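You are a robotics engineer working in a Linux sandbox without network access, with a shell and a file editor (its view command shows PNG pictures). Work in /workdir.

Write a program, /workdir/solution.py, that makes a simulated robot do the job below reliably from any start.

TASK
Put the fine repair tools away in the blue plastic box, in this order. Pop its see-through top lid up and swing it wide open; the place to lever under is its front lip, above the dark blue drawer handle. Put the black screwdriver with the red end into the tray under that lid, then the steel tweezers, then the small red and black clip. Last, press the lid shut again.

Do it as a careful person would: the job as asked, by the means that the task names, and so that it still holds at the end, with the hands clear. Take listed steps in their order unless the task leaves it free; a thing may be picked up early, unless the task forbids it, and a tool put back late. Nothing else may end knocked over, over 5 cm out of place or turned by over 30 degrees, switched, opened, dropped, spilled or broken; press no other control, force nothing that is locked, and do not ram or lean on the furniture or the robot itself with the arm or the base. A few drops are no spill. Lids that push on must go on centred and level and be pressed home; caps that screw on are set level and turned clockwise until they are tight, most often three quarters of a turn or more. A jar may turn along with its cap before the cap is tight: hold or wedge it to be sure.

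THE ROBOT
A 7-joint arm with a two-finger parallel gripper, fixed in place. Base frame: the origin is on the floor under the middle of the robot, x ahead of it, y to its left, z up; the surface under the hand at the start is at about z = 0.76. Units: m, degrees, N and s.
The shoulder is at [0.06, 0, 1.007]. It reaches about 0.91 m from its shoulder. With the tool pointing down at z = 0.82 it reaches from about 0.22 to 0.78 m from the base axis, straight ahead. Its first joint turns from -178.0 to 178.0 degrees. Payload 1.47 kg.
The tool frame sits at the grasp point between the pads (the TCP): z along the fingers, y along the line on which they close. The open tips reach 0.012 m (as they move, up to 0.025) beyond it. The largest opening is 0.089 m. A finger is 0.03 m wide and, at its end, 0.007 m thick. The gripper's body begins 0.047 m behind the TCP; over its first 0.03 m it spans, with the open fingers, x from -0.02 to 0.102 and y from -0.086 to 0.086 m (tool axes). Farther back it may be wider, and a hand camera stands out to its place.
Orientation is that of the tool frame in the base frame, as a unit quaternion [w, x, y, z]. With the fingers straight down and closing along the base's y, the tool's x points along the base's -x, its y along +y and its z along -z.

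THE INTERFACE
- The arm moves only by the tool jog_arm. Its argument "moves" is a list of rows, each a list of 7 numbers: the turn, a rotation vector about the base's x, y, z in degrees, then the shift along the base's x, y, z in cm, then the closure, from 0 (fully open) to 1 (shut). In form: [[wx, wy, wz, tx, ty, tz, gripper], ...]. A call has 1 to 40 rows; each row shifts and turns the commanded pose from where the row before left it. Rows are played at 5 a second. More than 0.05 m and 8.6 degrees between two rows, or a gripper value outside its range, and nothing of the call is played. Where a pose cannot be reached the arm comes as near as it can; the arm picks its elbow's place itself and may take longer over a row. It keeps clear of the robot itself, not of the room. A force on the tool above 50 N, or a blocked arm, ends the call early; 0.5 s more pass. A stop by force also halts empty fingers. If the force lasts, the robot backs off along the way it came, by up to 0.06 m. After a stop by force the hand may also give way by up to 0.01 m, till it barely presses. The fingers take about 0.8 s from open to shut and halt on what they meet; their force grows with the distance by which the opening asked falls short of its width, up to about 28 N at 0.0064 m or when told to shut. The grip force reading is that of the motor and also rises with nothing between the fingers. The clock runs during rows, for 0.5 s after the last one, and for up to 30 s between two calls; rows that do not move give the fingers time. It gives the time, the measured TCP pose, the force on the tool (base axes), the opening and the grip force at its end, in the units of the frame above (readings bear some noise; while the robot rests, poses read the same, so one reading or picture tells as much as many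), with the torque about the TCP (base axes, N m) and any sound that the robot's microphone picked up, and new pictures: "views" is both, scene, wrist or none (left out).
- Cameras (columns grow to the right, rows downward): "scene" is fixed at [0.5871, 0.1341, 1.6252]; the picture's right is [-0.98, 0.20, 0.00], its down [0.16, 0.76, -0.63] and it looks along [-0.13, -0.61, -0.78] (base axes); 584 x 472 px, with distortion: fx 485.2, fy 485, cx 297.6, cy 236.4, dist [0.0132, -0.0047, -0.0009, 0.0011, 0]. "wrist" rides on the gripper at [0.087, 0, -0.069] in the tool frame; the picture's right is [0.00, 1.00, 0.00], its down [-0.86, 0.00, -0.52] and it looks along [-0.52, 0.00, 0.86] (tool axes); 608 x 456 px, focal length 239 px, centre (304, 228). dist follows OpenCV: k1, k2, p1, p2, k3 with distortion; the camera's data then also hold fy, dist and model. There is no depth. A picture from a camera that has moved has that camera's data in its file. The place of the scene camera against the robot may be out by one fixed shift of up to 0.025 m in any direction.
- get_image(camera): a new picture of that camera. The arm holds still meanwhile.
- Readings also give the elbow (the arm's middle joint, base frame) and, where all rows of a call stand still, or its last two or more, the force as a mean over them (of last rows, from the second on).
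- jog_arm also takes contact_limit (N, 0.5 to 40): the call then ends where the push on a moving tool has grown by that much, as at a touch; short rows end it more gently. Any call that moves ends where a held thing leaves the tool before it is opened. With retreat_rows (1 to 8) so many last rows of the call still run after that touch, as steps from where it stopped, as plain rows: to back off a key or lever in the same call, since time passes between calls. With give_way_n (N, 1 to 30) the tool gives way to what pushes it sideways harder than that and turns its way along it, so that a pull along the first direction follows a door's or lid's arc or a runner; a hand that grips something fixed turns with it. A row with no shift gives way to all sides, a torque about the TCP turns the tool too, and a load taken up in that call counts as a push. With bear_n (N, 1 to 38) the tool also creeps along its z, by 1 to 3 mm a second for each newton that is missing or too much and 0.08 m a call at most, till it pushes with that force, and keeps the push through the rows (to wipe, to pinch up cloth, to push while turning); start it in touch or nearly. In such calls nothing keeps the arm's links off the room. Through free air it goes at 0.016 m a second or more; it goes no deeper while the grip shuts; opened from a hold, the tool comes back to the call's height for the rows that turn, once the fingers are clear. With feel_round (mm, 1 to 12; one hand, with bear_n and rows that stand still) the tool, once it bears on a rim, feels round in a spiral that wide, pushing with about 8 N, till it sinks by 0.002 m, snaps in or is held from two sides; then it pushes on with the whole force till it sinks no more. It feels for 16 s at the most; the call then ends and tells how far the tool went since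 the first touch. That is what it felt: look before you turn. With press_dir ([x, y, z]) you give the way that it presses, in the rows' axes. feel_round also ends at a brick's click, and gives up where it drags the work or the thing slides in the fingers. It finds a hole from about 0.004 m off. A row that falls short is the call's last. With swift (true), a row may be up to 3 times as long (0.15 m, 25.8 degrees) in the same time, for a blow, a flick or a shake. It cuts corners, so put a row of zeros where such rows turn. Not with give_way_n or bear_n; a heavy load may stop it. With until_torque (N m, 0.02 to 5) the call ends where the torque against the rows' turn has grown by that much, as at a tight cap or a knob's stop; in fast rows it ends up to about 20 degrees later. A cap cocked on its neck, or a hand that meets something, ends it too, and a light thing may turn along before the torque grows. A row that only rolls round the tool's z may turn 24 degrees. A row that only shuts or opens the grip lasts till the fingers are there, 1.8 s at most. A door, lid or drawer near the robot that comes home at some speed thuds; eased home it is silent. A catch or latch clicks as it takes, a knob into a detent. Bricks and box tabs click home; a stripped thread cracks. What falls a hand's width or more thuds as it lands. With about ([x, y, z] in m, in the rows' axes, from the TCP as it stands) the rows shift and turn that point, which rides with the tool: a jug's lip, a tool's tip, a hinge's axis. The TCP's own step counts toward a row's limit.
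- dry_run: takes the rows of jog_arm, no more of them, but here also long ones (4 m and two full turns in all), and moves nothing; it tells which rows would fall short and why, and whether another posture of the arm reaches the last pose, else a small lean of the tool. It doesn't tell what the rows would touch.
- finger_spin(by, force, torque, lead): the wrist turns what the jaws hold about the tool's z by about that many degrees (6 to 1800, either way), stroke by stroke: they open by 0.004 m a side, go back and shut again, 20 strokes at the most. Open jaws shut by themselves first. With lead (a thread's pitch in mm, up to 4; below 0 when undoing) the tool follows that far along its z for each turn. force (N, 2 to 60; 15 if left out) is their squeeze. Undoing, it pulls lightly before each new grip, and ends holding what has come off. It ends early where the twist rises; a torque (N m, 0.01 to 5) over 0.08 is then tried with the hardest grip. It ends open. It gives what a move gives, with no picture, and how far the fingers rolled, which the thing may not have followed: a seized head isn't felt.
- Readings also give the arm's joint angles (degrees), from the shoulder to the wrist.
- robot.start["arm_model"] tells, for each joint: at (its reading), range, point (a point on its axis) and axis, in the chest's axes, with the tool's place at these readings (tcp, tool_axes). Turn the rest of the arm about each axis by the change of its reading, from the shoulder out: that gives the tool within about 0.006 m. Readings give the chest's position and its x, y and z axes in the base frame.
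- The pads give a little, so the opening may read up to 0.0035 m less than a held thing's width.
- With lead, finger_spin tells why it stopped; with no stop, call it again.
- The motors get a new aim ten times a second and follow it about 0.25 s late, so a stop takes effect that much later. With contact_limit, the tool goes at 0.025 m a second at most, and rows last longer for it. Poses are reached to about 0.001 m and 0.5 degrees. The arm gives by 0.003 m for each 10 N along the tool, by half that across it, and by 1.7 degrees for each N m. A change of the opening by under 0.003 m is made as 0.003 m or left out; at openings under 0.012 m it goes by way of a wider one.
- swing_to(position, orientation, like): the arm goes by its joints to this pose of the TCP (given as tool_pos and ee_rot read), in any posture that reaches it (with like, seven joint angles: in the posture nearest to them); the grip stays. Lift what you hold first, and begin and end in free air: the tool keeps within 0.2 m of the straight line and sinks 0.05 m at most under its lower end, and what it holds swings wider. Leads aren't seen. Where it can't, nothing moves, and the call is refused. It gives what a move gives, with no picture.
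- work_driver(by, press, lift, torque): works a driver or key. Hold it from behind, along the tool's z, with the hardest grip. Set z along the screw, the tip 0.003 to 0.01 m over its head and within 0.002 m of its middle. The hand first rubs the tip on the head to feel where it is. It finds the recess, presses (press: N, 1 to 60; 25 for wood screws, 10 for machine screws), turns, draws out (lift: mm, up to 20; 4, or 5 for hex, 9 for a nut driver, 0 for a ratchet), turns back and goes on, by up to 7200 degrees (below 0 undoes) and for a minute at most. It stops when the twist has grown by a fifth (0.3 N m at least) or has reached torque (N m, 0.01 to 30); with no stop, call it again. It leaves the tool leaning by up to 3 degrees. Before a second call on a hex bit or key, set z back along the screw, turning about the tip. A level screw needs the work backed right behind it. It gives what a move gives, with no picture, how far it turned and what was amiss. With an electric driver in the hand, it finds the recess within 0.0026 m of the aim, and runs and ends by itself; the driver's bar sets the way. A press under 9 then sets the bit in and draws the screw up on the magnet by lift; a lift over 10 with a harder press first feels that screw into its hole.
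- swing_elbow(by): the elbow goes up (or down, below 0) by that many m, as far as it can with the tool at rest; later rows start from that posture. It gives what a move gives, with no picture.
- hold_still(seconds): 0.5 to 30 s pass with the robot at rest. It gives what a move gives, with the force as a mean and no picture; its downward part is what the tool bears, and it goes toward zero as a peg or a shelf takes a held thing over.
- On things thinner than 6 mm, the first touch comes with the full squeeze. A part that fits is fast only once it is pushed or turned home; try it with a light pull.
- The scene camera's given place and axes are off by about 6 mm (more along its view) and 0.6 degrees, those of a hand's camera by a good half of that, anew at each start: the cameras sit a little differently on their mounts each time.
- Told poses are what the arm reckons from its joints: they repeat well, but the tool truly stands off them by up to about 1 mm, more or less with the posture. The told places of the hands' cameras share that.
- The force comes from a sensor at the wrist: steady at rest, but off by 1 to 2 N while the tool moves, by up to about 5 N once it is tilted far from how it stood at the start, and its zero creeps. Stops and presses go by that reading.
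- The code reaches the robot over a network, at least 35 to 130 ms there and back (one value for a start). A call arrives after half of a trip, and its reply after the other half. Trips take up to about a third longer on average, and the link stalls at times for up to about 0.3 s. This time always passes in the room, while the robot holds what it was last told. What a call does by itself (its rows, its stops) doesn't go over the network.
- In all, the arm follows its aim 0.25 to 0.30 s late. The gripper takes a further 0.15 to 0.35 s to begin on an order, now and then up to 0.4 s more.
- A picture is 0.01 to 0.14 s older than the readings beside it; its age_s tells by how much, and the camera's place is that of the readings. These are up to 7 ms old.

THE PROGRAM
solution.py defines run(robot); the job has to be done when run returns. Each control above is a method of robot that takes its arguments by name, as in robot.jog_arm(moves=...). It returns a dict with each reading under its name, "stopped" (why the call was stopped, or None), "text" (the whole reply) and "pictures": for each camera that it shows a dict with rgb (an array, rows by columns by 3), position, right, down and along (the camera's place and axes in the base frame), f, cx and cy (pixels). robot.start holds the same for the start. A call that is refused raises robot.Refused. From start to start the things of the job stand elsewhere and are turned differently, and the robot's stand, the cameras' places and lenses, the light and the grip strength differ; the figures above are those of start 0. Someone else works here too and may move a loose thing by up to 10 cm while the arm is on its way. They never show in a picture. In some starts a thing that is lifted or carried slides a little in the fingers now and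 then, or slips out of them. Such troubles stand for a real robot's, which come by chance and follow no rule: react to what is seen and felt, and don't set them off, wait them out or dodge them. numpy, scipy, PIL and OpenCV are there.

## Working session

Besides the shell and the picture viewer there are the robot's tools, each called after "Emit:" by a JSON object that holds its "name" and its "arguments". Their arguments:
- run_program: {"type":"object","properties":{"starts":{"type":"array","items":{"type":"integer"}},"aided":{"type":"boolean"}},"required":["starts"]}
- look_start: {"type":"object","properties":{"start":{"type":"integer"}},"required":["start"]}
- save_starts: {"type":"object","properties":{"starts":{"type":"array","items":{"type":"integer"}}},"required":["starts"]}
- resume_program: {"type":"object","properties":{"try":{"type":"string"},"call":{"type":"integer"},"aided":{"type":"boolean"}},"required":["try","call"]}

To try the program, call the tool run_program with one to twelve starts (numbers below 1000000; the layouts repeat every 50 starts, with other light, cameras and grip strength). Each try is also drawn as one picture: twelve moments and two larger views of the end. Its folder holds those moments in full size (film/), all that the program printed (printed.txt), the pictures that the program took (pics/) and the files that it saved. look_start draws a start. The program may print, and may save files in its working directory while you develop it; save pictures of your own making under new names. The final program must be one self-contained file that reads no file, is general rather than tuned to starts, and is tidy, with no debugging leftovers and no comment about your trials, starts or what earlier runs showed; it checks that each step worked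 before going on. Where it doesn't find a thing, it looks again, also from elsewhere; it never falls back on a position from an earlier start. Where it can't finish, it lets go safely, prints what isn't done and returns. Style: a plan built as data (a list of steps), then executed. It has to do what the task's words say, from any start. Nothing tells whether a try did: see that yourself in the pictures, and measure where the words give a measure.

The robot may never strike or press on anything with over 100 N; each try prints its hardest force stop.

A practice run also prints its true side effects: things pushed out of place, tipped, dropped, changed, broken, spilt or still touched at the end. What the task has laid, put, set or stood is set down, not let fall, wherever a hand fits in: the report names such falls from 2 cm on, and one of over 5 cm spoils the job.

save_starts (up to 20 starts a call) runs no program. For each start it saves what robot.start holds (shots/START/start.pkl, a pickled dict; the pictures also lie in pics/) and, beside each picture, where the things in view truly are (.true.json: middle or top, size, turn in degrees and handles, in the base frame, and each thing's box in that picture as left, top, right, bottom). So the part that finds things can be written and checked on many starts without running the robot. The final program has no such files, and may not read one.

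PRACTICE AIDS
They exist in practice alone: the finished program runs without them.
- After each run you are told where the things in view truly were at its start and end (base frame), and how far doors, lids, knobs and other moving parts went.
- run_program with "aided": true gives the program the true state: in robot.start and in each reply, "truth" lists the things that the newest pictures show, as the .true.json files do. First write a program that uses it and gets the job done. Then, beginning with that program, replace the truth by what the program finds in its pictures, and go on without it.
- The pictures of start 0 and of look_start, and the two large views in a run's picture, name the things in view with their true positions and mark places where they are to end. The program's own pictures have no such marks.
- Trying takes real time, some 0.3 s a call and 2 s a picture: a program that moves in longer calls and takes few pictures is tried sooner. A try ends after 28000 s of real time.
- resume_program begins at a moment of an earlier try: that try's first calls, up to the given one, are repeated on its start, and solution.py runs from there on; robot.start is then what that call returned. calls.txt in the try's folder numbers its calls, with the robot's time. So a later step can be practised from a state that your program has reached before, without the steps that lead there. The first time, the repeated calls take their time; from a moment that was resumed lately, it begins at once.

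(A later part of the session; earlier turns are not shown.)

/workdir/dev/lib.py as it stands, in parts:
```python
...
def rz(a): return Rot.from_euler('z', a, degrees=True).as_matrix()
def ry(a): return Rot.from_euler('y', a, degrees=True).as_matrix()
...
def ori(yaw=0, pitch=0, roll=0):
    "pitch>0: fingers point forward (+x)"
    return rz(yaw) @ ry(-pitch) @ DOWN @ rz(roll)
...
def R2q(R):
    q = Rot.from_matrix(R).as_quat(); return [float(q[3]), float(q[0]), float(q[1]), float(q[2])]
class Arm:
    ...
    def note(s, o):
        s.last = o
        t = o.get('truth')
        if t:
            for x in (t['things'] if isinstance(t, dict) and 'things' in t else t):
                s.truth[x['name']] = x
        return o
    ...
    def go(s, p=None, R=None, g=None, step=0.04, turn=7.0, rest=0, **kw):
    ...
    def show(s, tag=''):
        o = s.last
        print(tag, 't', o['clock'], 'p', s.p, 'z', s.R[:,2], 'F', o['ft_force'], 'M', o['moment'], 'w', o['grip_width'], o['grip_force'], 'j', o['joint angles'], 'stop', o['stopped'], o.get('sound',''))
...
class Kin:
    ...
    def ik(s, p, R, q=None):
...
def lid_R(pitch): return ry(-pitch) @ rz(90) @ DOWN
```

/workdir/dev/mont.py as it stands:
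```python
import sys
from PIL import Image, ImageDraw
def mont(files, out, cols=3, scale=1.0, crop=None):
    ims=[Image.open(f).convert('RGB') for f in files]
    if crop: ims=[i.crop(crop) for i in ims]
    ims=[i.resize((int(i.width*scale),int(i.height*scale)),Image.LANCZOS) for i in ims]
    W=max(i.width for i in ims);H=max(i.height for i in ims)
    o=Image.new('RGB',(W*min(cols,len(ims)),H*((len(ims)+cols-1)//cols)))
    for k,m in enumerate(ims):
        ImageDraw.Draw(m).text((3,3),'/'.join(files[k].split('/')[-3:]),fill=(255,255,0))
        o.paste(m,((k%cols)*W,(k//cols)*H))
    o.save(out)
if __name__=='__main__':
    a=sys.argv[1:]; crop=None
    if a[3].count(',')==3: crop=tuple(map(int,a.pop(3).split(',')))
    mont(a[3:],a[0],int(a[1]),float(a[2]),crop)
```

View /workdir/v/a.png

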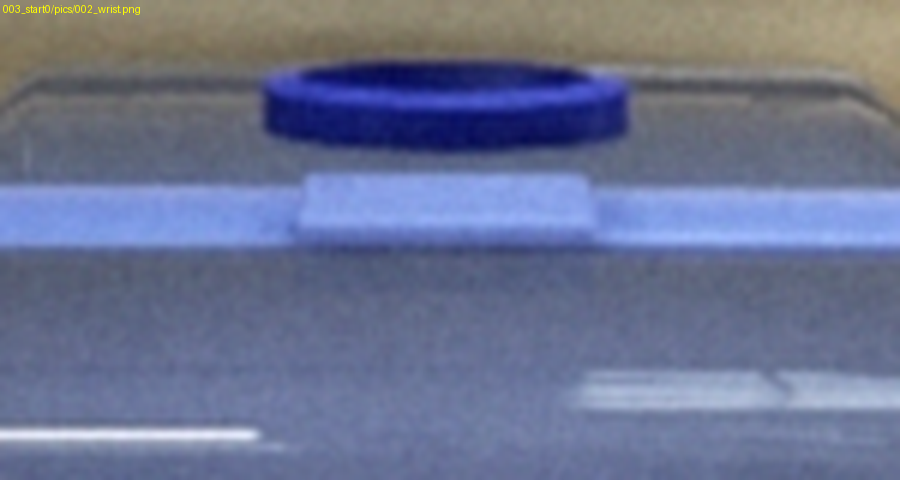

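```bash
cd /workdir; P=runs/004_start0/pics; python3 dev/mont.py v/a.png 3 1 $P/003_wrist.png $P/009_wrist.png $P/022_wrist.png $P/003_scene.png $P/011_scene.png $P/022_scene.png
cat > dev/e3.py <<'EOF'
def run(robot):
    a = Arm(robot); k = Kin(robot.start)
    lid = a.truth['organiser lid']; H = np.array(lid['pivot'])
    TIP = np.array([0, 0.0444, 0.012])
    def at(dx, dz, pitch=80, ang=0):
        R = lid_R(pitch); return H + ry(ang) @ [dx, 0, dz] - R @ TIP, R
    def st(tag):
        t = a.truth; o = a.last; b = t.get('blue organiser box', {})
        print(tag, 'tip', a.p + a.R @ TIP - H, 'F', o['ft_force'], 'lid', t['organiser lid']['now'], t['organiser lid']['pivot'], b.get('yaw'), b.get('tilt'), o['stopped'], [l for l in o['text'].split('\n') if 'sound' in l or 'hear' in l])
    p, R = at(-0.22, 0.10)
    q, e = k.ik(p, R)
    a.note(robot.swing_to(position=list(map(float,p)), orientation=R2q(R), like=list(map(float,q)))); a.show('swing')
    a.go(*at(-0.20, -0.015)); 
    a.go(*at(-0.18, -0.015), rest=2); st('near')
    a.go(*at(-0.165, -0.015), step=0.001, contact_limit=1.0, views='wrist'); st('touch')
    a.go(*at(-0.173, -0.015), rest=2); st('back')
    a.go(*at(-0.173, -0.009, ang=10), step=0.004, rest=2, views='wrist'); st('up10')
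    a.go(*at(-0.165, -0.009, ang=10), step=0.004, rest=2, views='wrist'); st('in')
    for ang in (20, 30, 45, 60, 75, 85):
        a.go(*at(-0.165, -0.009, ang=ang), step=0.01, rest=2, views='both'); st(f'up{ang}')
        a.go(*at(-0.165, -0.009, ang=ang-5), step=0.01, rest=5, views='wrist'); st(f'   down{ang-5}')
    a.go(*at(-0.165, -0.009, ang=93), step=0.01, rest=5, views='both'); st(f'93')
    a.go(*at(-0.165, -0.05, ang=93), step=0.01, rest=5, views='both'); st(f'off')
EOF
cat dev/lib.py dev/e3.py > solution.py
```

```text
(no output)
```

View /workdir/v/a.png

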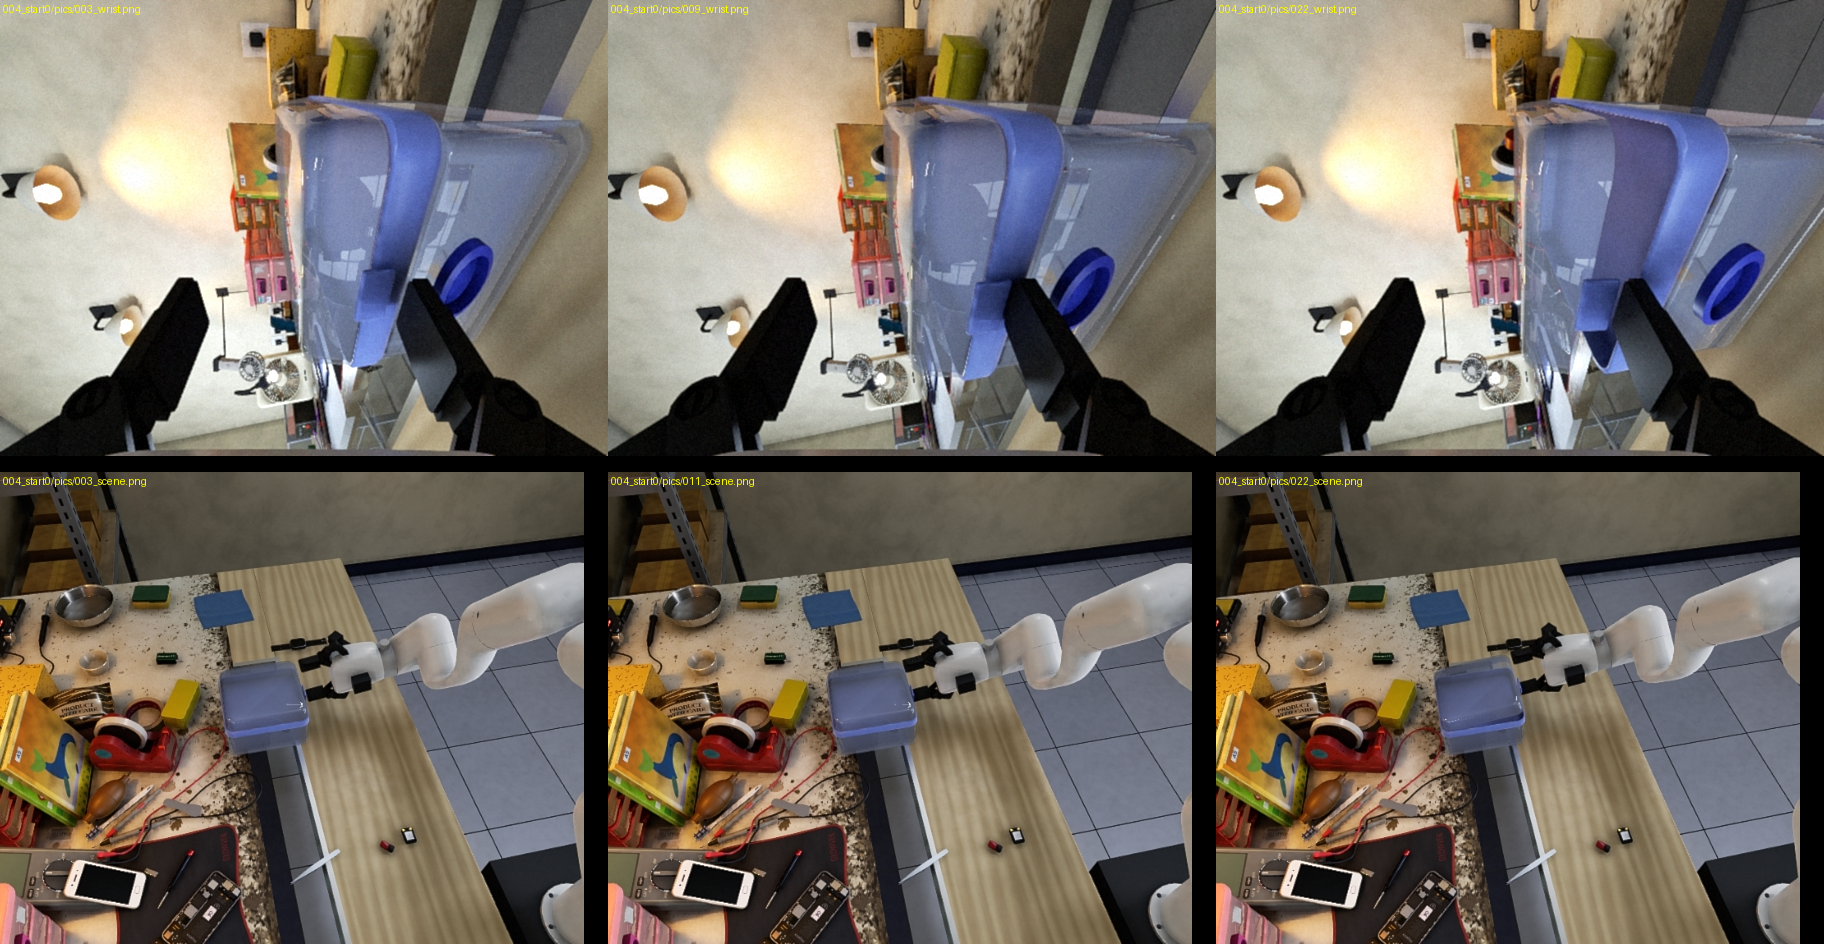

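Emit:
{"name": "run_program", "arguments": {"starts": [0], "aided": true}}

```text
start 0: the program ran to its end; ended at 47 s after 21 calls; force stops 0; side effects: organiser lid is still touched; picture: runs/005_start0/film.png
truly, at the start (base frame, m): organiser lid middle [0.524, -0.52, 0.871], turned to -0.0 degrees (shut 0.0, open 95.0); precision screwdriver middle [0.737, -0.205, 0.767], turned 55.0 degrees; organiser top tray top [0.525, -0.52, 0.829], turned -92.0 degrees; steel tweezers middle [0.487, -0.177, 0.76], turned 24.0 degrees; red clip middle [0.348, -0.187, 0.765], turned -44.0 degrees
truly, at the end (base frame, m): organiser lid middle [0.611, -0.526, 0.941], turned to 77.4 degrees (shut 0.0, open 95.0); precision screwdriver middle [0.737, -0.205, 0.767], turned 55.0 degrees; organiser top tray top [0.522, -0.523, 0.83], turned -94.0 degrees; steel tweezers middle [0.487, -0.177, 0.76], turned 24.0 degrees; red clip middle [0.348, -0.187, 0.765], turned -44.0 degrees; blue organiser box middle [0.522, -0.523, 0.805], turned -92.0 degrees; organiser drawer middle [0.518, -0.523, 0.784], slid to 0.0 (shut 0.0, open 0.117); yellow box lid middle [0.7, -0.596, 0.799], turned to -0.0 degrees (shut 0.0, open 110.0); yellow parts box middle [0.7, -0.596, 0.778], turned -113.0 degrees; tape dispenser wheel middle [0.817, -0.489, 0.839], turned to 0.0 degrees (shut 0.0, open 360.0); red test lead middle [0.712, -0.414, 0.764]; tape dispenser middle [0.803, -0.486, 0.811], turned -14.0 degrees; brown tape roll middle [0.785, -0.582, 0.772], turned -90.0 degrees; black test lead middle [0.684, -0.335, 0.765]; short pry tool middle [0.717, -0.347, 0.764], turned -29.0 degrees; outer tail strap middle [0.458, -0.75, 0.761], turned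 to -0.0 degrees (shut 0.0, open 80.0)
truly, parts that move: organiser lid turns from 0 (shut) to 95 (open) degrees: -0 at the start, -0 to 82.6 on the way, 77.4 at the end; organiser drawer slides from 0 (shut) to 117 (open) mm: 0 at the start, 0 to 0 on the way, 0 at the end; inner buckle strap turns from 0 (shut) to 80 (open) degrees: 0 at the start, 0 to 0 on the way, 0 at the end; inner tail strap turns from 0 (shut) to 80 (open) degrees: 0 at the start, 0 to 0 on the way, 0 at the end; outer buckle strap turns from 0 (shut) to 80 (open) degrees: -0 at the start, -0 to -0 on the way, -0 at the end; outer tail strap turns from 0 (shut) to 80 (open) degrees: -0 at the start, -0 to -0 on the way, -0 at the end; yellow box lid turns from 0 (shut) to 110 (open) degrees: -0 at the start, -0 to -0 on the way, -0 at the end; tape dispenser wheel turns from 0 (shut) to 360 (open) degrees: 0 at the start, 0 to 0 on the way, 0 at the end
swing t 4.5 p [ 0.3875 -0.5201  0.994 ] z [ 0.9849 -0.0002 -0.1734] F [-0.2, 0.1, 0.2] M [-0.04, -0.05, -0.12] w 0.0888 0.1 j [-77.0, 23.4, -1.9, 108.3, 90.4, 75.5, -40.7] stop None 
near tip [-0.18    0.0002 -0.0144] F [-0.5, 0.1, -0.1] lid -0.0 [0.612, -0.52, 0.848] -90.0 0 None []
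touch tip [-0.1728  0.0007 -0.0148] F [-0.4, 0.2, 0.0] lid -0.0 [0.612, -0.52, 0.848] -90.0 0 stopped in row 10: the force on the tool changed by as much as was asked; the commanded pose now lies on the row's line, as far along as the tool got []
back tip [-0.1729  0.0002 -0.0149] F [-0.3, 0.1, 0.0] lid -0.0 [0.612, -0.52, 0.848] -90.0 0 None []
up10 tip [-0.1723 -0.0001  0.0211] F [-0.3, 0.1, -0.2] lid 10.3 [0.612, -0.52, 0.848] -90.0 0 None []
in tip [-0.1639  0.      0.0198] F [-0.4, 0.0, 0.4] lid 10.5 [0.612, -0.52, 0.848] -90.0 0 None []
up20 tip [-0.1585 -0.0002  0.0484] F [-0.4, 0.0, 0.0] lid 20.0 [0.612, -0.52, 0.848] -90.0 0 None []
   down15 tip [-0.1619  0.0001  0.0339] F [-0.4, -0.2, 0.3] lid 20.0 [0.612, -0.52, 0.848] -90.0 0 None []
up30 tip [-0.1468 -0.0002  0.0752] F [-0.3, 0.0, -0.5] lid 29.4 [0.612, -0.52, 0.848] -90.0 0 None []
   down25 tip [-0.1538  0.0003  0.0608] F [-0.3, -0.1, 0.3] lid 29.4 [0.612, -0.52, 0.848] -90.0 0 None []
up45 tip [-0.1229  0.0004  0.1112] F [-0.5, 0.1, 0.0] lid 43.8 [0.611, -0.52, 0.848] -90.0 0 None []
   down40 tip [-0.1324 -0.0001  0.0992] F [-0.2, 0.0, 0.2] lid 43.8 [0.611, -0.52, 0.848] -90.0 0 None []
up60 tip [-0.09    0.      0.1373] F [-0.4, -0.2, -0.7] lid 56.6 [0.611, -0.52, 0.848] -90.0 0 None []
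   down55 tip [-0.1021 -0.0007  0.1307] F [-0.1, 0.0, 0.1] lid 56.6 [0.611, -0.52, 0.848] -90.0 0 None []
up75 tip [-0.0515  0.0002  0.1572] F [0.0, 0.0, -0.9] lid 70.0 [0.611, -0.521, 0.848] -90.0 0 None []
   down70 tip [-0.0648 -0.0001  0.1518] F [-0.3, -0.1, 0.1] lid 70.0 [0.611, -0.521, 0.848] -90.0 0 None []
up85 tip [-0.0237 -0.0002  0.1631] F [0.1, 0.2, -1.6] lid 77.0 [0.611, -0.521, 0.848] -90.0 0 None []
   down80 tip [-0.0377  0.0004  0.1616] F [-0.2, 0.0, 0.0] lid 75.8 [0.611, -0.521, 0.848] -90.0 0 None []
93 tip [0.0001 0.0002 0.1648] F [-0.2, -0.1, -1.8] lid 82.6 [0.611, -0.521, 0.848] -90.0 0 None []
off tip [-0.0412 -0.0004  0.1672] F [-0.1, -0.3, -2.2] lid 77.4 [0.608, -0.526, 0.85] -92.0 1 None []
```

```bash
cd /workdir; cat > dev/e4.py <<'EOF'
def run(robot):
    a = Arm(robot); k = Kin(robot.start)
    lid = a.truth['organiser lid']; H = np.array(lid['pivot'])
    TIP = np.array([0, 0.0444, 0.012]); SH = np.array([0,0,0.0245])
    def at(dx, dz, pitch=80, ang=0, tip=TIP, dy=0, yaw=0):
        R = rz(yaw) @ lid_R(pitch); return H + ry(ang) @ [dx, dy, dz] - R @ tip, R
    def st(tag, tip=TIP):
        t = a.truth; o = a.last; b = t.get('blue organiser box', {}); n = t['organiser lid']['now']
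        print(tag, 'tip(lid)', ry(-n) @ (a.p + a.R @ tip - H), 'F', o['ft_force'], 'lid', n, t['organiser lid']['pivot'], b.get('yaw'), b.get('tilt'), (o['stopped'] or '')[:30], np.round(o['joint angles']), [l for l in o['text'].split('\n') if 'sound' in l or 'hear' in l])
    p, R = at(-0.22, 0.10)
    q, e = k.ik(p, R)
    a.note(robot.swing_to(position=list(map(float,p)), orientation=R2q(R), like=list(map(float,q)))); a.show('swing')
    a.go(*at(-0.20, -0.015)); 
    a.go(*at(-0.18, -0.015), rest=2); st('near')
    a.go(*at(-0.165, -0.015), step=0.001, contact_limit=1.0); st('touch')
    o = a.go(*at(-0.173, -0.009, ang=10), step=0.004, rest=2, views='wrist'); st('up10'); print(o['text'])
    a.go(*at(-0.165, -0.009, ang=10), step=0.004)
    for ang, pitch in ((20,80), (30,75), (40,70), (50,65), (60,60), (70,55)):
        a.go(*at(-0.165, -0.009, pitch, ang=ang), step=0.01, rest=2, views='wrist'); st(f'up{ang}')
    a.go(a.p - a.R[:,2]*0.03 + a.R[:,1]*0.01, views='wrist'); st('out')
    a.go(*at(-0.12, -0.06, 85, ang=68, tip=SH), g=1, views='both'); st('pre', SH)
    for dz in (0.0, 0.02, 0.03, 0.04, 0.05):
        a.go(*at(-0.10, dz, 85, ang=68, tip=SH), step=0.005, rest=2, views='wrist'); st(f'roof {dz}', SH)
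    for ang in (75, 82, 88, 92, 96):
        a.go(*at(-0.11, 0.045, 85, ang=ang, tip=SH), step=0.003, rest=2, views='wrist'); st(f'push {ang}', SH)
    a.go(*at(-0.11, -0.08, 85, ang=90, tip=SH), views='both'); st('out', SH)
    a.go(H+[-0.16,0,0.14], ori(0,20), g=0, views='both')
    a.go(H+[-0.10,0,0.06], ori(0,20), g=0.7, views='both',rest=3); a.show()
    a.go(H+[-0.10,0,0.02], ori(0,10), g=1)
    a.go(H+[-0.10,0,-0.01], ori(0,10), step=0.001, contact_limit=2); a.show('floor'); 
    a.go(H+[-0.16,0,0.14], ori(0,20))
    # side hook
    a.go(*at(-0.14, -0.05, 70, ang=92, tip=SH, dy=0.13, yaw=-65), views='both'); st('side', SH)
    a.go(*at(-0.14, 0.085, 70, ang=92, tip=SH, dy=0.11, yaw=-65), views='both'); st('side2', SH)
    a.go(*at(-0.14, 0.085, 70, ang=92, tip=SH, dy=0.05, yaw=-65), views='both'); st('behind', SH)
    for ang in (85, 75, 60, 45, 30, 15, 8):
        a.go(*at(-0.14, 0.06, 70, ang=ang, tip=SH, dy=0.05, yaw=-65), step=0.006, rest=2, views='both'); st(f'close {ang}', SH)
    a.go(a.p+[0,0,0.04])
    R = ori(0, 25)
    a.go(H+[-0.14,0,0.11]-R@SH, R)
    o=a.go(H+[-0.14,0,0.03]-R@SH, R, step=0.002, contact_limit=6, views='both'); st('press', SH); print(o['text'])
    a.go(a.p+[0,0,0.05], views='both'); st('end', SH)
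EOF
cat dev/lib.py dev/e4.py > solution.py
```

```text
(no output)
```

Emit:
{"name": "run_program", "arguments": {"starts": [0], "aided": true}}

```text
start 0: the program ran to its end; ended at 98 s after 45 calls; force stops 0; side effects: tray was pushed out of place; organiser was pushed out of place; yellow box was pushed out of place; tray was pushed out of place; clear tape was pushed out of place; picture: runs/006_start0/film.png
truly, at the start (base frame, m): organiser lid middle [0.524, -0.52, 0.871], turned to -0.0 degrees (shut 0.0, open 95.0); precision screwdriver middle [0.737, -0.205, 0.767], turned 55.0 degrees; organiser top tray top [0.525, -0.52, 0.829], turned -92.0 degrees; steel tweezers middle [0.487, -0.177, 0.76], turned 24.0 degrees; red clip middle [0.348, -0.187, 0.765], turned -44.0 degrees
truly, at the end (base frame, m): organiser lid middle [0.591, -0.507, 0.873], turned to -0.0 degrees (shut 0.0, open 95.0); precision screwdriver middle [0.737, -0.205, 0.767], turned 55.0 degrees; organiser top tray top [0.593, -0.507, 0.831], turned -98.0 degrees; steel tweezers middle [0.487, -0.177, 0.76], turned 24.0 degrees; red clip middle [0.348, -0.187, 0.765], turned -44.0 degrees; blue organiser box middle [0.594, -0.508, 0.806], turned -96.0 degrees; organiser drawer middle [0.589, -0.507, 0.785], slid to 0.0007 (shut 0.0, open 0.117); outer tail strap middle [0.458, -0.75, 0.761], turned to -0.0 degrees (shut 0.0, open 80.0); inner tail strap middle [0.433, -0.75, 0.761], turned to 0.0 degrees (shut 0.0, open 80.0); black test lead middle [0.684, -0.335, 0.765]; red test lead middle [0.737, -0.425, 0.764]; yellow box lid middle [0.777, -0.599, 0.799], turned to -0.0 degrees (shut 0.0, open 110.0); short pry tool middle [0.717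, -0.347, 0.764], turned -29.0 degrees; yellow parts box middle [0.777, -0.599, 0.778], turned -97.0 degrees; tweezer leg middle [0.49, -0.176, 0.764], turned to -0.0 degrees (shut 0.0, open 4.0); block battery middle [0.729, -0.76, 0.769], turned 170.0 degrees
truly, parts that move: organiser lid turns from 0 (shut) to 95 (open) degrees: -0 at the start, -0 to 68.5 on the way, -0 at the end; organiser drawer slides from 0 (shut) to 117 (open) mm: 0 at the start, 0 to 0.7 on the way, 0.7 at the end; inner buckle strap turns from 0 (shut) to 80 (open) degrees: 0 at the start, 0 to 0 on the way, 0 at the end; inner tail strap turns from 0 (shut) to 80 (open) degrees: 0 at the start, 0 to 0 on the way, 0 at the end; outer buckle strap turns from 0 (shut) to 80 (open) degrees: -0 at the start, -0 to -0 on the way, -0 at the end; outer tail strap turns from 0 (shut) to 80 (open) degrees: -0 at the start, -0 to -0 on the way, -0 at the end; yellow box lid turns from 0 (shut) to 110 (open) degrees: -0 at the start, -0 to -0 on the way, -0 at the end; tape dispenser wheel turns from 0 (shut) to 360 (open) degrees: 0 at the start, 0 to 1.1 on the way, 1.1 at the end
0, -16.6, 76.9, 32.2, 57.2, 109.9] stop None 
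floor t 59.0 p [ 0.5187 -0.5228  0.9048] z [ 0.1931 -0.0237 -0.9809] F [-2.0, 0.9, 3.3] M [0.05, 0.0, -0.01] w 0.0 22.0 j [-39.8, 44.2, -18.1, 67.3, 23.0, 63.6, 118.5] stop stopped in row 3: the force on the tool changed by as much as was asked; the commanded pose now lies on the row's line, as far along as the tool got 
side tip(lid) [-0.0454  0.1308  0.1416] F [-0.1, 0.6, -0.3] lid -0.0 [0.679, -0.516, 0.852] -96.0 1  [ 44.  57. -90. 131. -26. -16. 174.] []
side2 tip(lid) [0.0897 0.1094 0.1361] F [-0.3, 0.7, -0.1] lid -0.0 [0.679, -0.516, 0.852] -96.0 1  [ 26.  62. -73. 100.   1.   1. 153.] []
behind tip(lid) [0.0899 0.0496 0.1374] F [0.0, 0.4, -0.2] lid -0.0 [0.679, -0.516, 0.852] -96.0 1  [ 15.  62. -68.  92.   1.  -1. 150.] []
close 85 tip(lid) [0.0475 0.0505 0.1443] F [0.2, 0.3, -0.4] lid -0.0 [0.679, -0.516, 0.852] -96.0 1  [ 19.  58. -70. 103.   1.  -7. 147.] []
close 75 tip(lid) [0.0215 0.0494 0.1507] F [0.0, 0.6, -0.5] lid -0.0 [0.679, -0.516, 0.852] -96.0 1  [ 21.  55. -71. 108.   0. -10. 145.] []
close 60 tip(lid) [-0.0182  0.0505  0.1515] F [-0.2, 0.7, -0.2] lid -0.0 [0.679, -0.516, 0.852] -96.0 1  [ 24.  52. -74. 117.   0. -15. 143.] []
close 45 tip(lid) [-0.0561  0.0499  0.1414] F [0.1, 0.6, -0.2] lid -0.0 [0.679, -0.516, 0.852] -96.0 1  [ 26.  50. -75. 124.  -1. -21. 143.] []
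close 30 tip(lid) [-0.0916  0.0501  0.1216] F [0.1, 0.5, -0.1] lid -0.0 [0.679, -0.516, 0.852] -96.0 1  [ 25.  50. -76. 131.  -2. -28. 144.] []
close 15 tip(lid) [-0.1202  0.0492  0.0945] F [0.0, 0.6, -0.3] lid -0.0 [0.679, -0.516, 0.852] -96.0 1  [ 23.  52. -74. 135.  -2. -35. 145.] []
close 8 tip(lid) [-0.1297  0.0507  0.0796] F [0.2, 0.5, -0.1] lid -0.0 [0.679, -0.516, 0.852] -96.0 1  [ 22.  54. -73. 137.  -2. -38. 146.] []
press tip(lid) [-0.1399 -0.0006  0.0291] F [0.0, 0.2, 0.1] lid -0.0 [0.679, -0.516, 0.852] -96.0 1  [-57.  31.  -1.  91.  30.  48. 104.] []
clock: 96.6
tool_pos: [0.4616, -0.5207, 0.8993]
ee_rot: [0.219, 0.001, 0.976, 0.003]
ft_force: [0.0, 0.2, 0.1]
moment: [-0.04, -0.01, -0.04]
grip_width: 0.0
grip_force: 22.5
joint angles: [-57.3, 31.2, -1.0, 90.7, 29.9, 48.4, 103.8]
elbow: [0.1659, -0.166, 1.2301]
joints allow a turn about the tool's z of: [80.0, -320.0]
chest position: [-0.0002, -0.0002, 1.0071]
chest axes: [[1.0, 0.0, 0.0], [0.0, 1.0, 0.0], [0.0, 0.0, 1.0]]
end tip(lid) [-0.1402  0.0002  0.0782] F [0.1, -0.1, -0.1] lid -0.0 [0.679, -0.516, 0.852] -96.0 1  [-57.  28.  -2.  88.  28.  54. 107.] []
```

```bash
cd /workdir; grep -v '^[a-z_ ]*:' runs/006_start0/printed.txt | head -28 | cut -c1-220
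```

```text
swing t 4.5 p [ 0.3876 -0.52    0.9938] z [ 0.9849  0.002  -0.1734] F [-0.2, 0.2, 0.4] M [-0.04, -0.03, -0.14] w 0.0888 0.1 j [-77.8, 23.4, -1.0, 108.2, 90.1, 75.3, -40.6] stop None 
near tip(lid) [-0.1797  0.0007 -0.0147] F [-0.3, 0.1, 0.3] lid -0.0 [0.612, -0.52, 0.848] -90.0 0  [-75.  38.   1. 105.  96.  72. -52.] []
touch tip(lid) [-0.1726  0.0008 -0.0151] F [-0.3, 0.0, 0.1] lid -0.0 [0.612, -0.52, 0.848] -90.0 0 stopped in row 9: the force on [-74.  38.   1. 104.  97.  71. -52.] []
up10 tip(lid) [-0.1731 -0.0005 -0.0102] F [-0.3, 0.1, 0.2] lid 10.4 [0.612, -0.52, 0.848] -90.0 0  [-74.  34.   1. 105.  96.  71. -49.] []
joints allow a turn about the tool's z of: [220.0, -120.0]
up20 tip(lid) [-0.1652  0.0006 -0.0084] F [-0.2, 0.0, -0.1] lid 19.8 [0.612, -0.52, 0.848] -90.0 0  [-72.  31.   1. 104.  96.  69. -45.] []
up30 tip(lid) [-0.1656 -0.001  -0.008 ] F [-0.3, 0.1, 0.2] lid 29.7 [0.612, -0.52, 0.848] -90.0 0  [-69.  28.   0. 103.  92.  64. -38.] []
up40 tip(lid) [-0.1644  0.0004 -0.0076] F [-0.2, 0.1, 0.2] lid 39.4 [0.612, -0.52, 0.848] -90.0 0  [-66.  26.  -0. 100.  86.  59. -30.] []
up50 tip(lid) [-0.1661 -0.0003 -0.0064] F [-0.4, 0.1, 0.0] lid 49.1 [0.612, -0.52, 0.848] -90.0 0  [-62.  25.  -1.  96.  80.  55. -21.] []
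up60 tip(lid) [-0.1641  0.0002 -0.0043] F [-0.2, -0.1, 0.2] lid 58.4 [0.612, -0.52, 0.848] -90.0 0  [-58.  26.  -2.  90.  72.  52. -11.] []
up70 tip(lid) [-0.1657 -0.0003 -0.0047] F [-0.3, 0.0, -0.1] lid 68.5 [0.612, -0.52, 0.848] -90.0 0  [-53.  29.  -4.  82.  63.  52.  -0.] []
out tip(lid) [-0.1858 -0.0003 -0.03  ] F [-0.5, -0.1, 0.3] lid 68.5 [0.612, -0.52, 0.848] -90.0 0  [-55.  26.  -5.  86.  64.  54.  -2.] []
pre tip(lid) [-0.1131 -0.0001  0.0723] F [-1.7, -0.1, 1.3] lid 9.1 [0.655, -0.52, 0.835] -90.0 30  [-71.  36.   4. 101. 101.  70. -48.] []
roof 0.0 tip(lid) [-0.0376 -0.0002  0.099 ] F [-4.1, 1.2, 8.8] lid -0.0 [0.683, -0.52, 0.808] -90.0 55  [-66.  40.   6.  94. 104.  64. -46.] ['heard: click']
roof 0.02 tip(lid) [-0.0188 -0.0007  0.1026] F [-4.8, 1.4, 11.4] lid -0.0 [0.69, -0.52, 0.801] -90.0 61  [-65.  41.   6.  91. 105.  62. -45.] []
roof 0.03 tip(lid) [-0.0113 -0.0011  0.1029] F [-6.0, 0.9, 11.2] lid -0.0 [0.692, -0.52, 0.798] -90.0 63  [-64.  41.   6.  90. 104.  61. -44.] []
roof 0.04 tip(lid) [-0.0024 -0.0005  0.1053] F [-7.6, 0.1, 9.4] lid -0.0 [0.695, -0.52, 0.794] -90.0 66  [-63.  41.   6.  88. 104.  59. -43.] []
roof 0.05 tip(lid) [0.0092 0.0001 0.1088] F [-6.9, 0.6, 6.5] lid -0.0 [0.7, -0.52, 0.79] -89.0 70  [-62.  42.   7.  87. 105.  59. -43.] []
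push 75 tip(lid) [0.0153 0.0008 0.1151] F [-6.0, 0.6, 3.0] lid -0.0 [0.7, -0.523, 0.789] -86.0 73  [-62.  43.   7.  86. 105.  59. -43.] []
push 82 tip(lid) [ 0.0271 -0.0028  0.1186] F [-9.8, 0.6, 7.0] lid -0.0 [0.705, -0.526, 0.788] -82.0 76  [-60.  44.   6.  83. 104.  57. -41.] []
push 88 tip(lid) [ 0.0394 -0.0007  0.1184] F [-13.0, 0.0, 14.8] lid -0.0 [0.716, -0.526, 0.788] -81.0 78  [-59.  45.   7.  81. 105.  56. -41.] []
push 92 tip(lid) [ 0.0473 -0.0028  0.1177] F [-16.0, -1.1, 22.7] lid -0.0 [0.725, -0.526, 0.788] -80.0 77  [-59.  46.   7.  79. 105.  55. -41.] []
push 96 tip(lid) [ 0.0549 -0.0042  0.1169] F [-19.6, -3.2, 34.6] lid -0.0 [0.734, -0.523, 0.788] -80.0 76  [-58.  48.   7.  77. 105.  55. -40.] []
out tip(lid) [-0.0695  0.0137  0.0765] F [-1.8, 0.2, 0.1] lid 0.0 [0.697, -0.534, 0.835] -97.0 30  [-69.  38.   5. 100. 104.  68. -48.] []
 t 56.6 p [ 0.5124 -0.5196  0.908 ] z [ 0.3426  0.0034 -0.9395] F [-0.1, 0.0, 0.0] M [-0.03, -0.02, -0.03] w 0.0266 0.1 j [-41.9, 39.0, -16.6, 76.9, 32.2, 57.2, 109.9] stop None 
floor t 59.0 p [ 0.5187 -0.5228  0.9048] z [ 0.1931 -0.0237 -0.9809] F [-2.0, 0.9, 3.3] M [0.05, 0.0, -0.01] w 0.0 22.0 j [-39.8, 44.2, -18.1, 67.3, 23.0, 63.6, 118.5] stop stopped in row 3: the force on the tool changed
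side tip(lid) [-0.0454  0.1308  0.1416] F [-0.1, 0.6, -0.3] lid -0.0 [0.679, -0.516, 0.852] -96.0 1  [ 44.  57. -90. 131. -26. -16. 174.] []
side2 tip(lid) [0.0897 0.1094 0.1361] F [-0.3, 0.7, -0.1] lid -0.0 [0.679, -0.516, 0.852] -96.0 1  [ 26.  62. -73. 100.   1.   1. 153.] []
```

View /workdir/runs/006_start0/film.png

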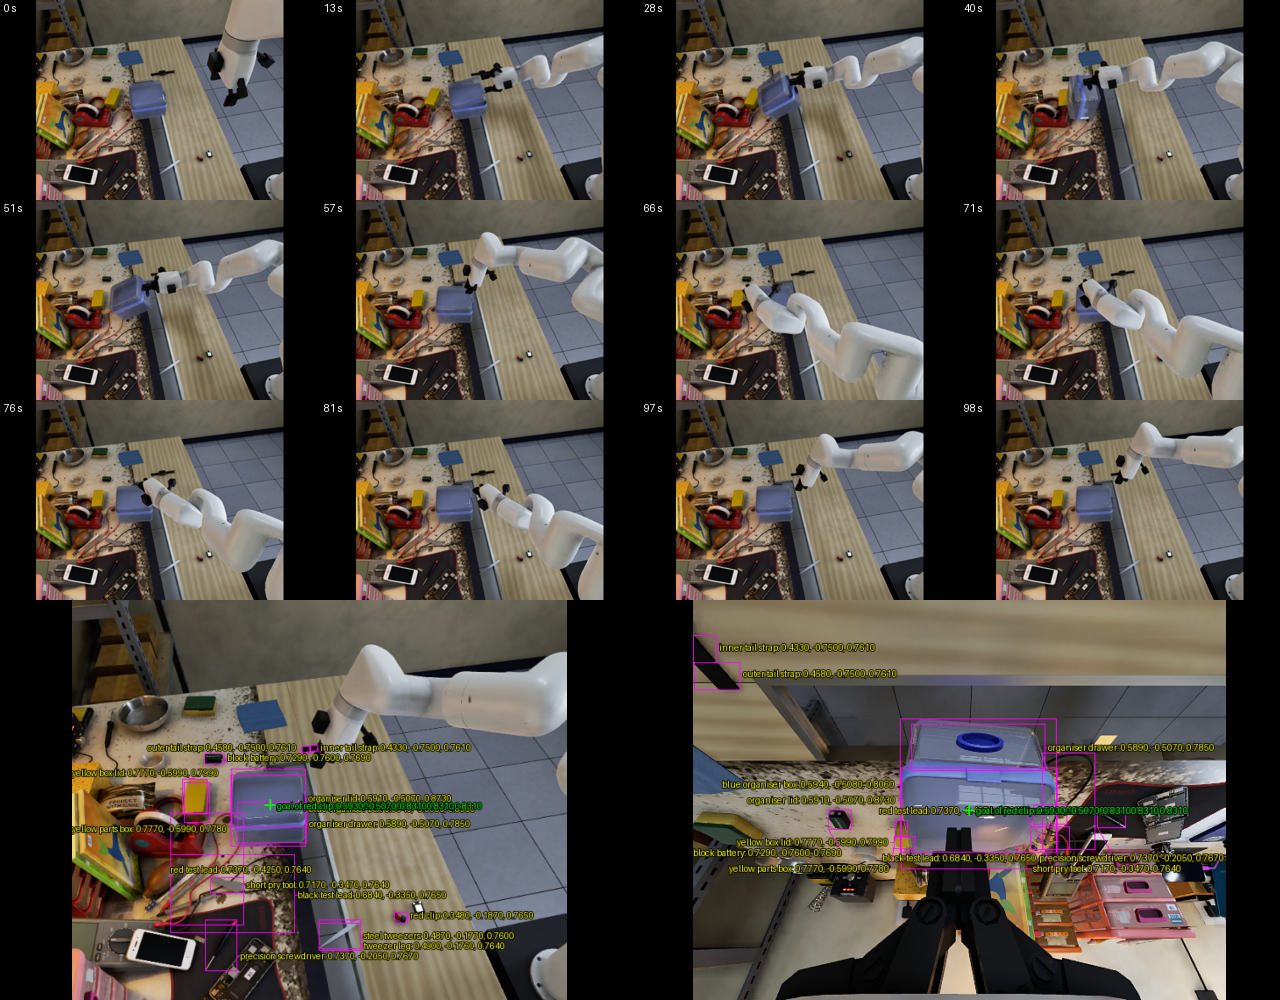

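```bash
cd /workdir; python3 - <<'EOF'
s=open('dev/e4.py').read()
s=s.replace("""    a.go(a.p - a.R[:,2]*0.03 + a.R[:,1]*0.01, views='wrist'); st('out')
""","""    a.go(a.p - a.R[:,2]*0.03 + a.R[:,1]*0.01, views='wrist'); st('out')
    a.go(a.p + [-0.06,0,0], views='wrist'); st('out2')
    a.go(*at(-0.13, -0.10, 85, ang=68, tip=SH), g=1, views='both'); st('pre0', SH)
""").replace("a.go(*at(-0.12, -0.06, 85, ang=68, tip=SH), g=1, views='both')","a.go(*at(-0.10, -0.04, 85, ang=68, tip=SH), g=1, views='both',contact_limit=2)").replace("step=0.005, rest=2, views='wrist')","step=0.005, rest=2, views='wrist',contact_limit=2)").replace("step=0.003, rest=2, views='wrist')","step=0.003, rest=2, views='wrist',contact_limit=2)").replace("step=0.006, rest=2, views='both')","step=0.006, rest=2, views='both',contact_limit=3)")
s=s.replace("for ang, pitch in ((20,80), (30,75), (40,70), (50,65), (60,60), (70,55)):\n        a.go(*at(-0.165, -0.009, pitch, ang=ang), step=0.01, rest=2, views='wrist')","for ang, pitch in ((20,80), (30,75), (40,70), (50,65), (60,60), (70,55)):\n        a.go(*at(-0.165, -0.009, pitch, ang=ang), step=0.01)")
open('dev/e4.py','w').write(s)
EOF
cat dev/lib.py dev/e4.py > solution.py
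```

```text
(no output)
```

Emit:
{"name": "run_program", "arguments": {"starts": [0], "aided": true}}

```text
start 0: the program ran to its end; ended at 104 s after 46 calls; force stops 0; side effects: none; picture: runs/007_start0/film.png
truly, at the start (base frame, m): organiser lid middle [0.524, -0.52, 0.871], turned to -0.0 degrees (shut 0.0, open 95.0); precision screwdriver middle [0.737, -0.205, 0.767], turned 55.0 degrees; organiser top tray top [0.525, -0.52, 0.829], turned -92.0 degrees; steel tweezers middle [0.487, -0.177, 0.76], turned 24.0 degrees; red clip middle [0.348, -0.187, 0.765], turned -44.0 degrees
truly, at the end (base frame, m): organiser lid middle [0.526, -0.52, 0.871], turned to -0.0 degrees (shut 0.0, open 95.0); precision screwdriver middle [0.737, -0.205, 0.767], turned 55.0 degrees; organiser top tray top [0.527, -0.52, 0.829], turned -92.0 degrees; steel tweezers middle [0.487, -0.177, 0.76], turned 24.0 degrees; red clip middle [0.348, -0.187, 0.765], turned -44.0 degrees; blue organiser box middle [0.527, -0.52, 0.804], turned -90.0 degrees; organiser drawer middle [0.522, -0.52, 0.784], slid to 0.0001 (shut 0.0, open 0.117); yellow box lid middle [0.7, -0.596, 0.799], turned to -0.0 degrees (shut 0.0, open 110.0); outer tail strap middle [0.458, -0.75, 0.761], turned to -0.0 degrees (shut 0.0, open 80.0); inner tail strap middle [0.433, -0.75, 0.761], turned to 0.0 degrees (shut 0.0, open 80.0); yellow parts box middle [0.7, -0.596, 0.778], turned -113.0 degrees; red test lead middle [0.712, -0.414, 0.764]; black test lead middle [0.684, -0.335, 0.765]; short pry tool middle [0.717, -0.347, 0.764], turned -29.0 degrees; tape dispenser wheel middle [0.817, -0.489, 0.839], turned to 0.0 degrees (shut 0.0, open 360.0);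 brown tape roll middle [0.785, -0.582, 0.772], turned -90.0 degrees
truly, parts that move: organiser lid turns from 0 (shut) to 95 (open) degrees: -0 at the start, -0 to 95 on the way, -0 at the end; organiser drawer slides from 0 (shut) to 117 (open) mm: 0 at the start, 0 to 0.1 on the way, 0.1 at the end; inner buckle strap turns from 0 (shut) to 80 (open) degrees: 0 at the start, 0 to 0 on the way, 0 at the end; inner tail strap turns from 0 (shut) to 80 (open) degrees: 0 at the start, 0 to 0 on the way, 0 at the end; outer buckle strap turns from 0 (shut) to 80 (open) degrees: -0 at the start, -0 to -0 on the way, -0 at the end; outer tail strap turns from 0 (shut) to 80 (open) degrees: -0 at the start, -0 to -0 on the way, -0 at the end; yellow box lid turns from 0 (shut) to 110 (open) degrees: -0 at the start, -0 to -0 on the way, -0 at the end; tape dispenser wheel turns from 0 (shut) to 360 (open) degrees: 0 at the start, 0 to 0 on the way, 0 at the end
115.5] stop stopped in row 16: the force on the tool changed by as much as was asked; the commanded pose now lies on the row's line, as far along as the tool got 
side tip(lid) [-0.1397  0.1286 -0.0533] F [-0.1, 0.4, -0.2] lid 93.0 [0.614, -0.52, 0.848] -90.0 0  [ 43.  57. -90. 130. -29. -16. 176.] []
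side2 tip(lid) [-0.1414  0.1113  0.0836] F [0.0, 0.3, -0.3] lid 93.0 [0.614, -0.52, 0.848] -90.0 0  [ 26.  62. -73. 100.  -3.   1. 156.] []
behind tip(lid) [-0.1415  0.0509  0.0825] F [0.0, 0.4, -0.2] lid 93.0 [0.614, -0.52, 0.848] -90.0 0  [ 15.  62. -68.  92.  -3.  -1. 153.] []
close 85 tip(lid) [-0.1406  0.0505  0.059 ] F [0.2, 0.4, -0.2] lid 85.2 [0.614, -0.52, 0.848] -90.0 0  [ 19.  57. -70. 103.  -3.  -7. 150.] []
close 75 tip(lid) [-0.1404  0.0498  0.0579] F [0.1, 0.6, -0.4] lid 75.9 [0.614, -0.52, 0.848] -90.0 0  [ 21.  55. -72. 108.  -3. -10. 149.] []
close 60 tip(lid) [-0.1429  0.0485  0.0546] F [0.0, 0.5, -0.3] lid 62.1 [0.614, -0.52, 0.848] -90.0 0  [ 24.  52. -74. 117.  -3. -15. 146.] []
close 45 tip(lid) [-0.1431  0.0504  0.0494] F [0.1, 0.6, -0.4] lid 49.2 [0.614, -0.52, 0.848] -90.0 0  [ 26.  50. -76. 124.  -3. -22. 144.] []
close 30 tip(lid) [-0.1452  0.05    0.0465] F [-0.1, 0.6, -0.3] lid 35.4 [0.614, -0.52, 0.848] -90.0 0  [ 26.  53. -78. 131.  -6. -28. 149.] []
close 15 tip(lid) [-0.1457  0.0509  0.0437] F [0.1, 0.4, -0.2] lid 21.4 [0.614, -0.52, 0.848] -90.0 0  [ 24.  54. -76. 136.  -5. -35. 149.] []
close 8 tip(lid) [-0.1466  0.0497  0.0425] F [-0.1, 0.6, -0.2] lid 15.1 [0.614, -0.52, 0.848] -90.0 0  [ 22.  56. -74. 137.  -4. -38. 149.] []
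press tip(lid) [-0.1396 -0.0003  0.0363] F [-0.3, 0.3, 1.0] lid -0.0 [0.614, -0.52, 0.848] -90.0 0 stopped in row 40: the force o [-56.  31.  -2.  90.  30.  50. 104.] ['heard: click']
clock: 102.6
tool_pos: [0.462, -0.5205, 0.9065]
ee_rot: [0.217, -0.001, 0.976, 0.003]
ft_force: [-0.3, 0.3, 1.0]
moment: [-0.03, 0.02, -0.05]
grip_width: 0.0
grip_force: 21.6
joint angles: [-56.1, 30.7, -2.5, 90.2, 30.3, 49.5, 103.8]
elbow: [0.167, -0.163, 1.232]
joints allow a turn about the tool's z of: [80.0, -320.0]
chest position: [-0.0001, -0.0001, 1.007]
chest axes: [[1.0, 0.0, 0.0], [0.0, 1.0, 0.0], [0.0, 0.0, 1.0]]
heard: click
stopped in row 40: the force on the tool changed by as much as was asked; the commanded pose now lies on the row's line, as far along as the tool got
end tip(lid) [-0.1396  0.0003  0.0857] F [-0.1, 0.3, -0.1] lid -0.0 [0.614, -0.52, 0.848] -90.0 0  [-56.  28.  -4.  87.  28.  55. 107.] []
```

```bash
cd /workdir; grep -v '^[a-z_ ]*:' runs/007_start0/printed.txt | head -30 | tail -20| cut -c1-220; P=runs/007_start0/pics; ls $P | grep scene.png | tr '\n' ' '; python3 dev/mont.py v/a.png 3 1 $P/02[6-8]_wrist.png $P/02[6-8]_scene.png $P/03[456]_scene.png
```

```text
up70 tip(lid) [-0.1654 -0.0005 -0.0039] F [-0.4, -0.2, 0.1] lid 68.2 [0.612, -0.52, 0.848] -90.0 0  [-52.  29.  -5.  82.  64.  52.  -1.] []
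out tip(lid) [-0.1848 -0.0001 -0.0281] F [-0.3, -0.2, -0.1] lid 68.2 [0.612, -0.52, 0.848] -90.0 0  [-54.  26.  -5.  86.  64.  54.  -3.] []
out2 tip(lid) [-0.2071  0.0001 -0.0844] F [-0.3, 0.1, 0.0] lid 68.2 [0.612, -0.52, 0.848] -90.0 0  [-58.  20.  -7.  94.  65.  58.  -8.] []
pre0 tip(lid) [-0.1296 -0.0007 -0.0998] F [-0.2, 0.2, 0.2] lid 68.2 [0.612, -0.52, 0.848] -90.0 0  [-72.  34.  -1. 105. 100.  75. -50.] []
pre tip(lid) [-0.0994  0.0002 -0.0407] F [-0.6, 0.1, 0.1] lid 68.2 [0.612, -0.52, 0.848] -90.0 0  [-67.  39.   2.  98. 104.  70. -48.] []
roof 0.0 tip(lid) [-0.0999 -0.0004 -0.0011] F [-0.6, 0.0, 0.2] lid 68.2 [0.612, -0.52, 0.848] -90.0 0  [-64.  40.   3.  94. 105.  66. -46.] []
roof 0.02 tip(lid) [-0.1004  0.0004  0.0195] F [-0.5, -0.1, -0.1] lid 68.2 [0.612, -0.52, 0.848] -90.0 0  [-62.  40.   3.  91. 105.  63. -44.] []
roof 0.03 tip(lid) [-0.1016 -0.      0.0255] F [-0.8, 0.0, -0.1] lid 70.8 [0.612, -0.52, 0.848] -90.0 0  [-62.  41.   3.  90. 106.  63. -44.] []
roof 0.04 tip(lid) [-0.1043  0.      0.0256] F [-0.5, 0.0, 0.0] lid 75.9 [0.612, -0.52, 0.848] -90.0 0  [-61.  42.   3.  88. 106.  62. -44.] []
roof 0.05 tip(lid) [-0.1092  0.      0.0263] F [-0.9, -0.2, 0.1] lid 81.2 [0.612, -0.52, 0.848] -90.0 0  [-60.  42.   4.  87. 107.  60. -43.] []
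push 75 tip(lid) [-0.1155 -0.0005  0.0264] F [-0.6, 0.1, 0.0] lid 84.3 [0.612, -0.52, 0.848] -90.0 0  [-60.  42.   4.  86. 106.  60. -42.] []
push 82 tip(lid) [-0.1152 -0.      0.0272] F [-0.5, 0.2, 0.2] lid 91.3 [0.612, -0.52, 0.848] -90.0 0  [-58.  44.   4.  83. 106.  58. -41.] []
push 88 tip(lid) [-0.1149  0.0001  0.0304] F [-1.6, 0.1, 0.2] lid 95.0 [0.613, -0.52, 0.848] -90.0 1  [-58.  45.   4.  81. 106.  57. -41.] []
push 92 tip(lid) [-0.1119  0.0008  0.0388] F [-1.4, -0.1, 0.6] lid 95.0 [0.617, -0.52, 0.848] -90.0 3  [-57.  47.   4.  80. 107.  57. -41.] []
push 96 tip(lid) [-0.1089 -0.0001  0.0472] F [-1.4, 0.4, 0.6] lid 95.0 [0.622, -0.52, 0.847] -90.0 5  [-56.  48.   5.  78. 108.  56. -41.] []
out tip(lid) [-0.1065 -0.0006 -0.0851] F [-0.3, 0.2, 0.1] lid 93.0 [0.614, -0.52, 0.848] -90.0 0  [-67.  35.   1.  99. 103.  69. -45.] []
 t 56.7 p [ 0.5128 -0.5204  0.9075] z [ 0.3426  0.0082 -0.9394] F [-0.3, 0.2, -0.1] M [-0.04, -0.06, -0.04] w 0.0266 0.0 j [-40.7, 39.8, -18.7, 76.1, 33.8, 58.2, 109.4] stop None 
floor t 61.6 p [ 0.5123 -0.5204  0.8559] z [ 0.1753  0.0018 -0.9845] F [-0.1, 0.6, 0.8] M [-0.03, 0.01, -0.01] w 0.0 22.0 j [-37.6, 47.6, -21.6, 70.1, 27.4, 60.8, 115.5] stop stopped in row 16: the force on the tool chan
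side tip(lid) [-0.1397  0.1286 -0.0533] F [-0.1, 0.4, -0.2] lid 93.0 [0.614, -0.52, 0.848] -90.0 0  [ 43.  57. -90. 130. -29. -16. 176.] []
side2 tip(lid) [-0.1414  0.1113  0.0836] F [0.0, 0.3, -0.3] lid 93.0 [0.614, -0.52, 0.848] -90.0 0  [ 26.  62. -73. 100.  -3.   1. 156.] []
000_scene.png 019_scene.png 020_scene.png 034_scene.png 035_scene.png 036_scene.png 041_scene.png 042_scene.png 043_scene.png 044_scene.png 045_scene.png 046_scene.png 047_scene.png 048_scene.png 049_scene.png 050_scene.png 053_scene.png 054_scene.png Traceback (most recent call last):
  File "/workdir/dev/mont.py", line 16, in <module>
    mont(a[3:],a[0],int(a[1]),float(a[2]),crop)
    ~~~~^^^^^^^^^^^^^^^^^^^^^^^^^^^^^^^^^^^^^^^
  File "/workdir/dev/mont.py", line 4, in mont
    ims=[Image.open(f).convert('RGB') for f in files]
         ~~~~~~~~~~^^^
    fp = builtins.open(filename, "rb")
FileNotFoundError: [Errno 2] No such file or directory: 'runs/007_start0/pics/02[6-8]_scene.png'
```

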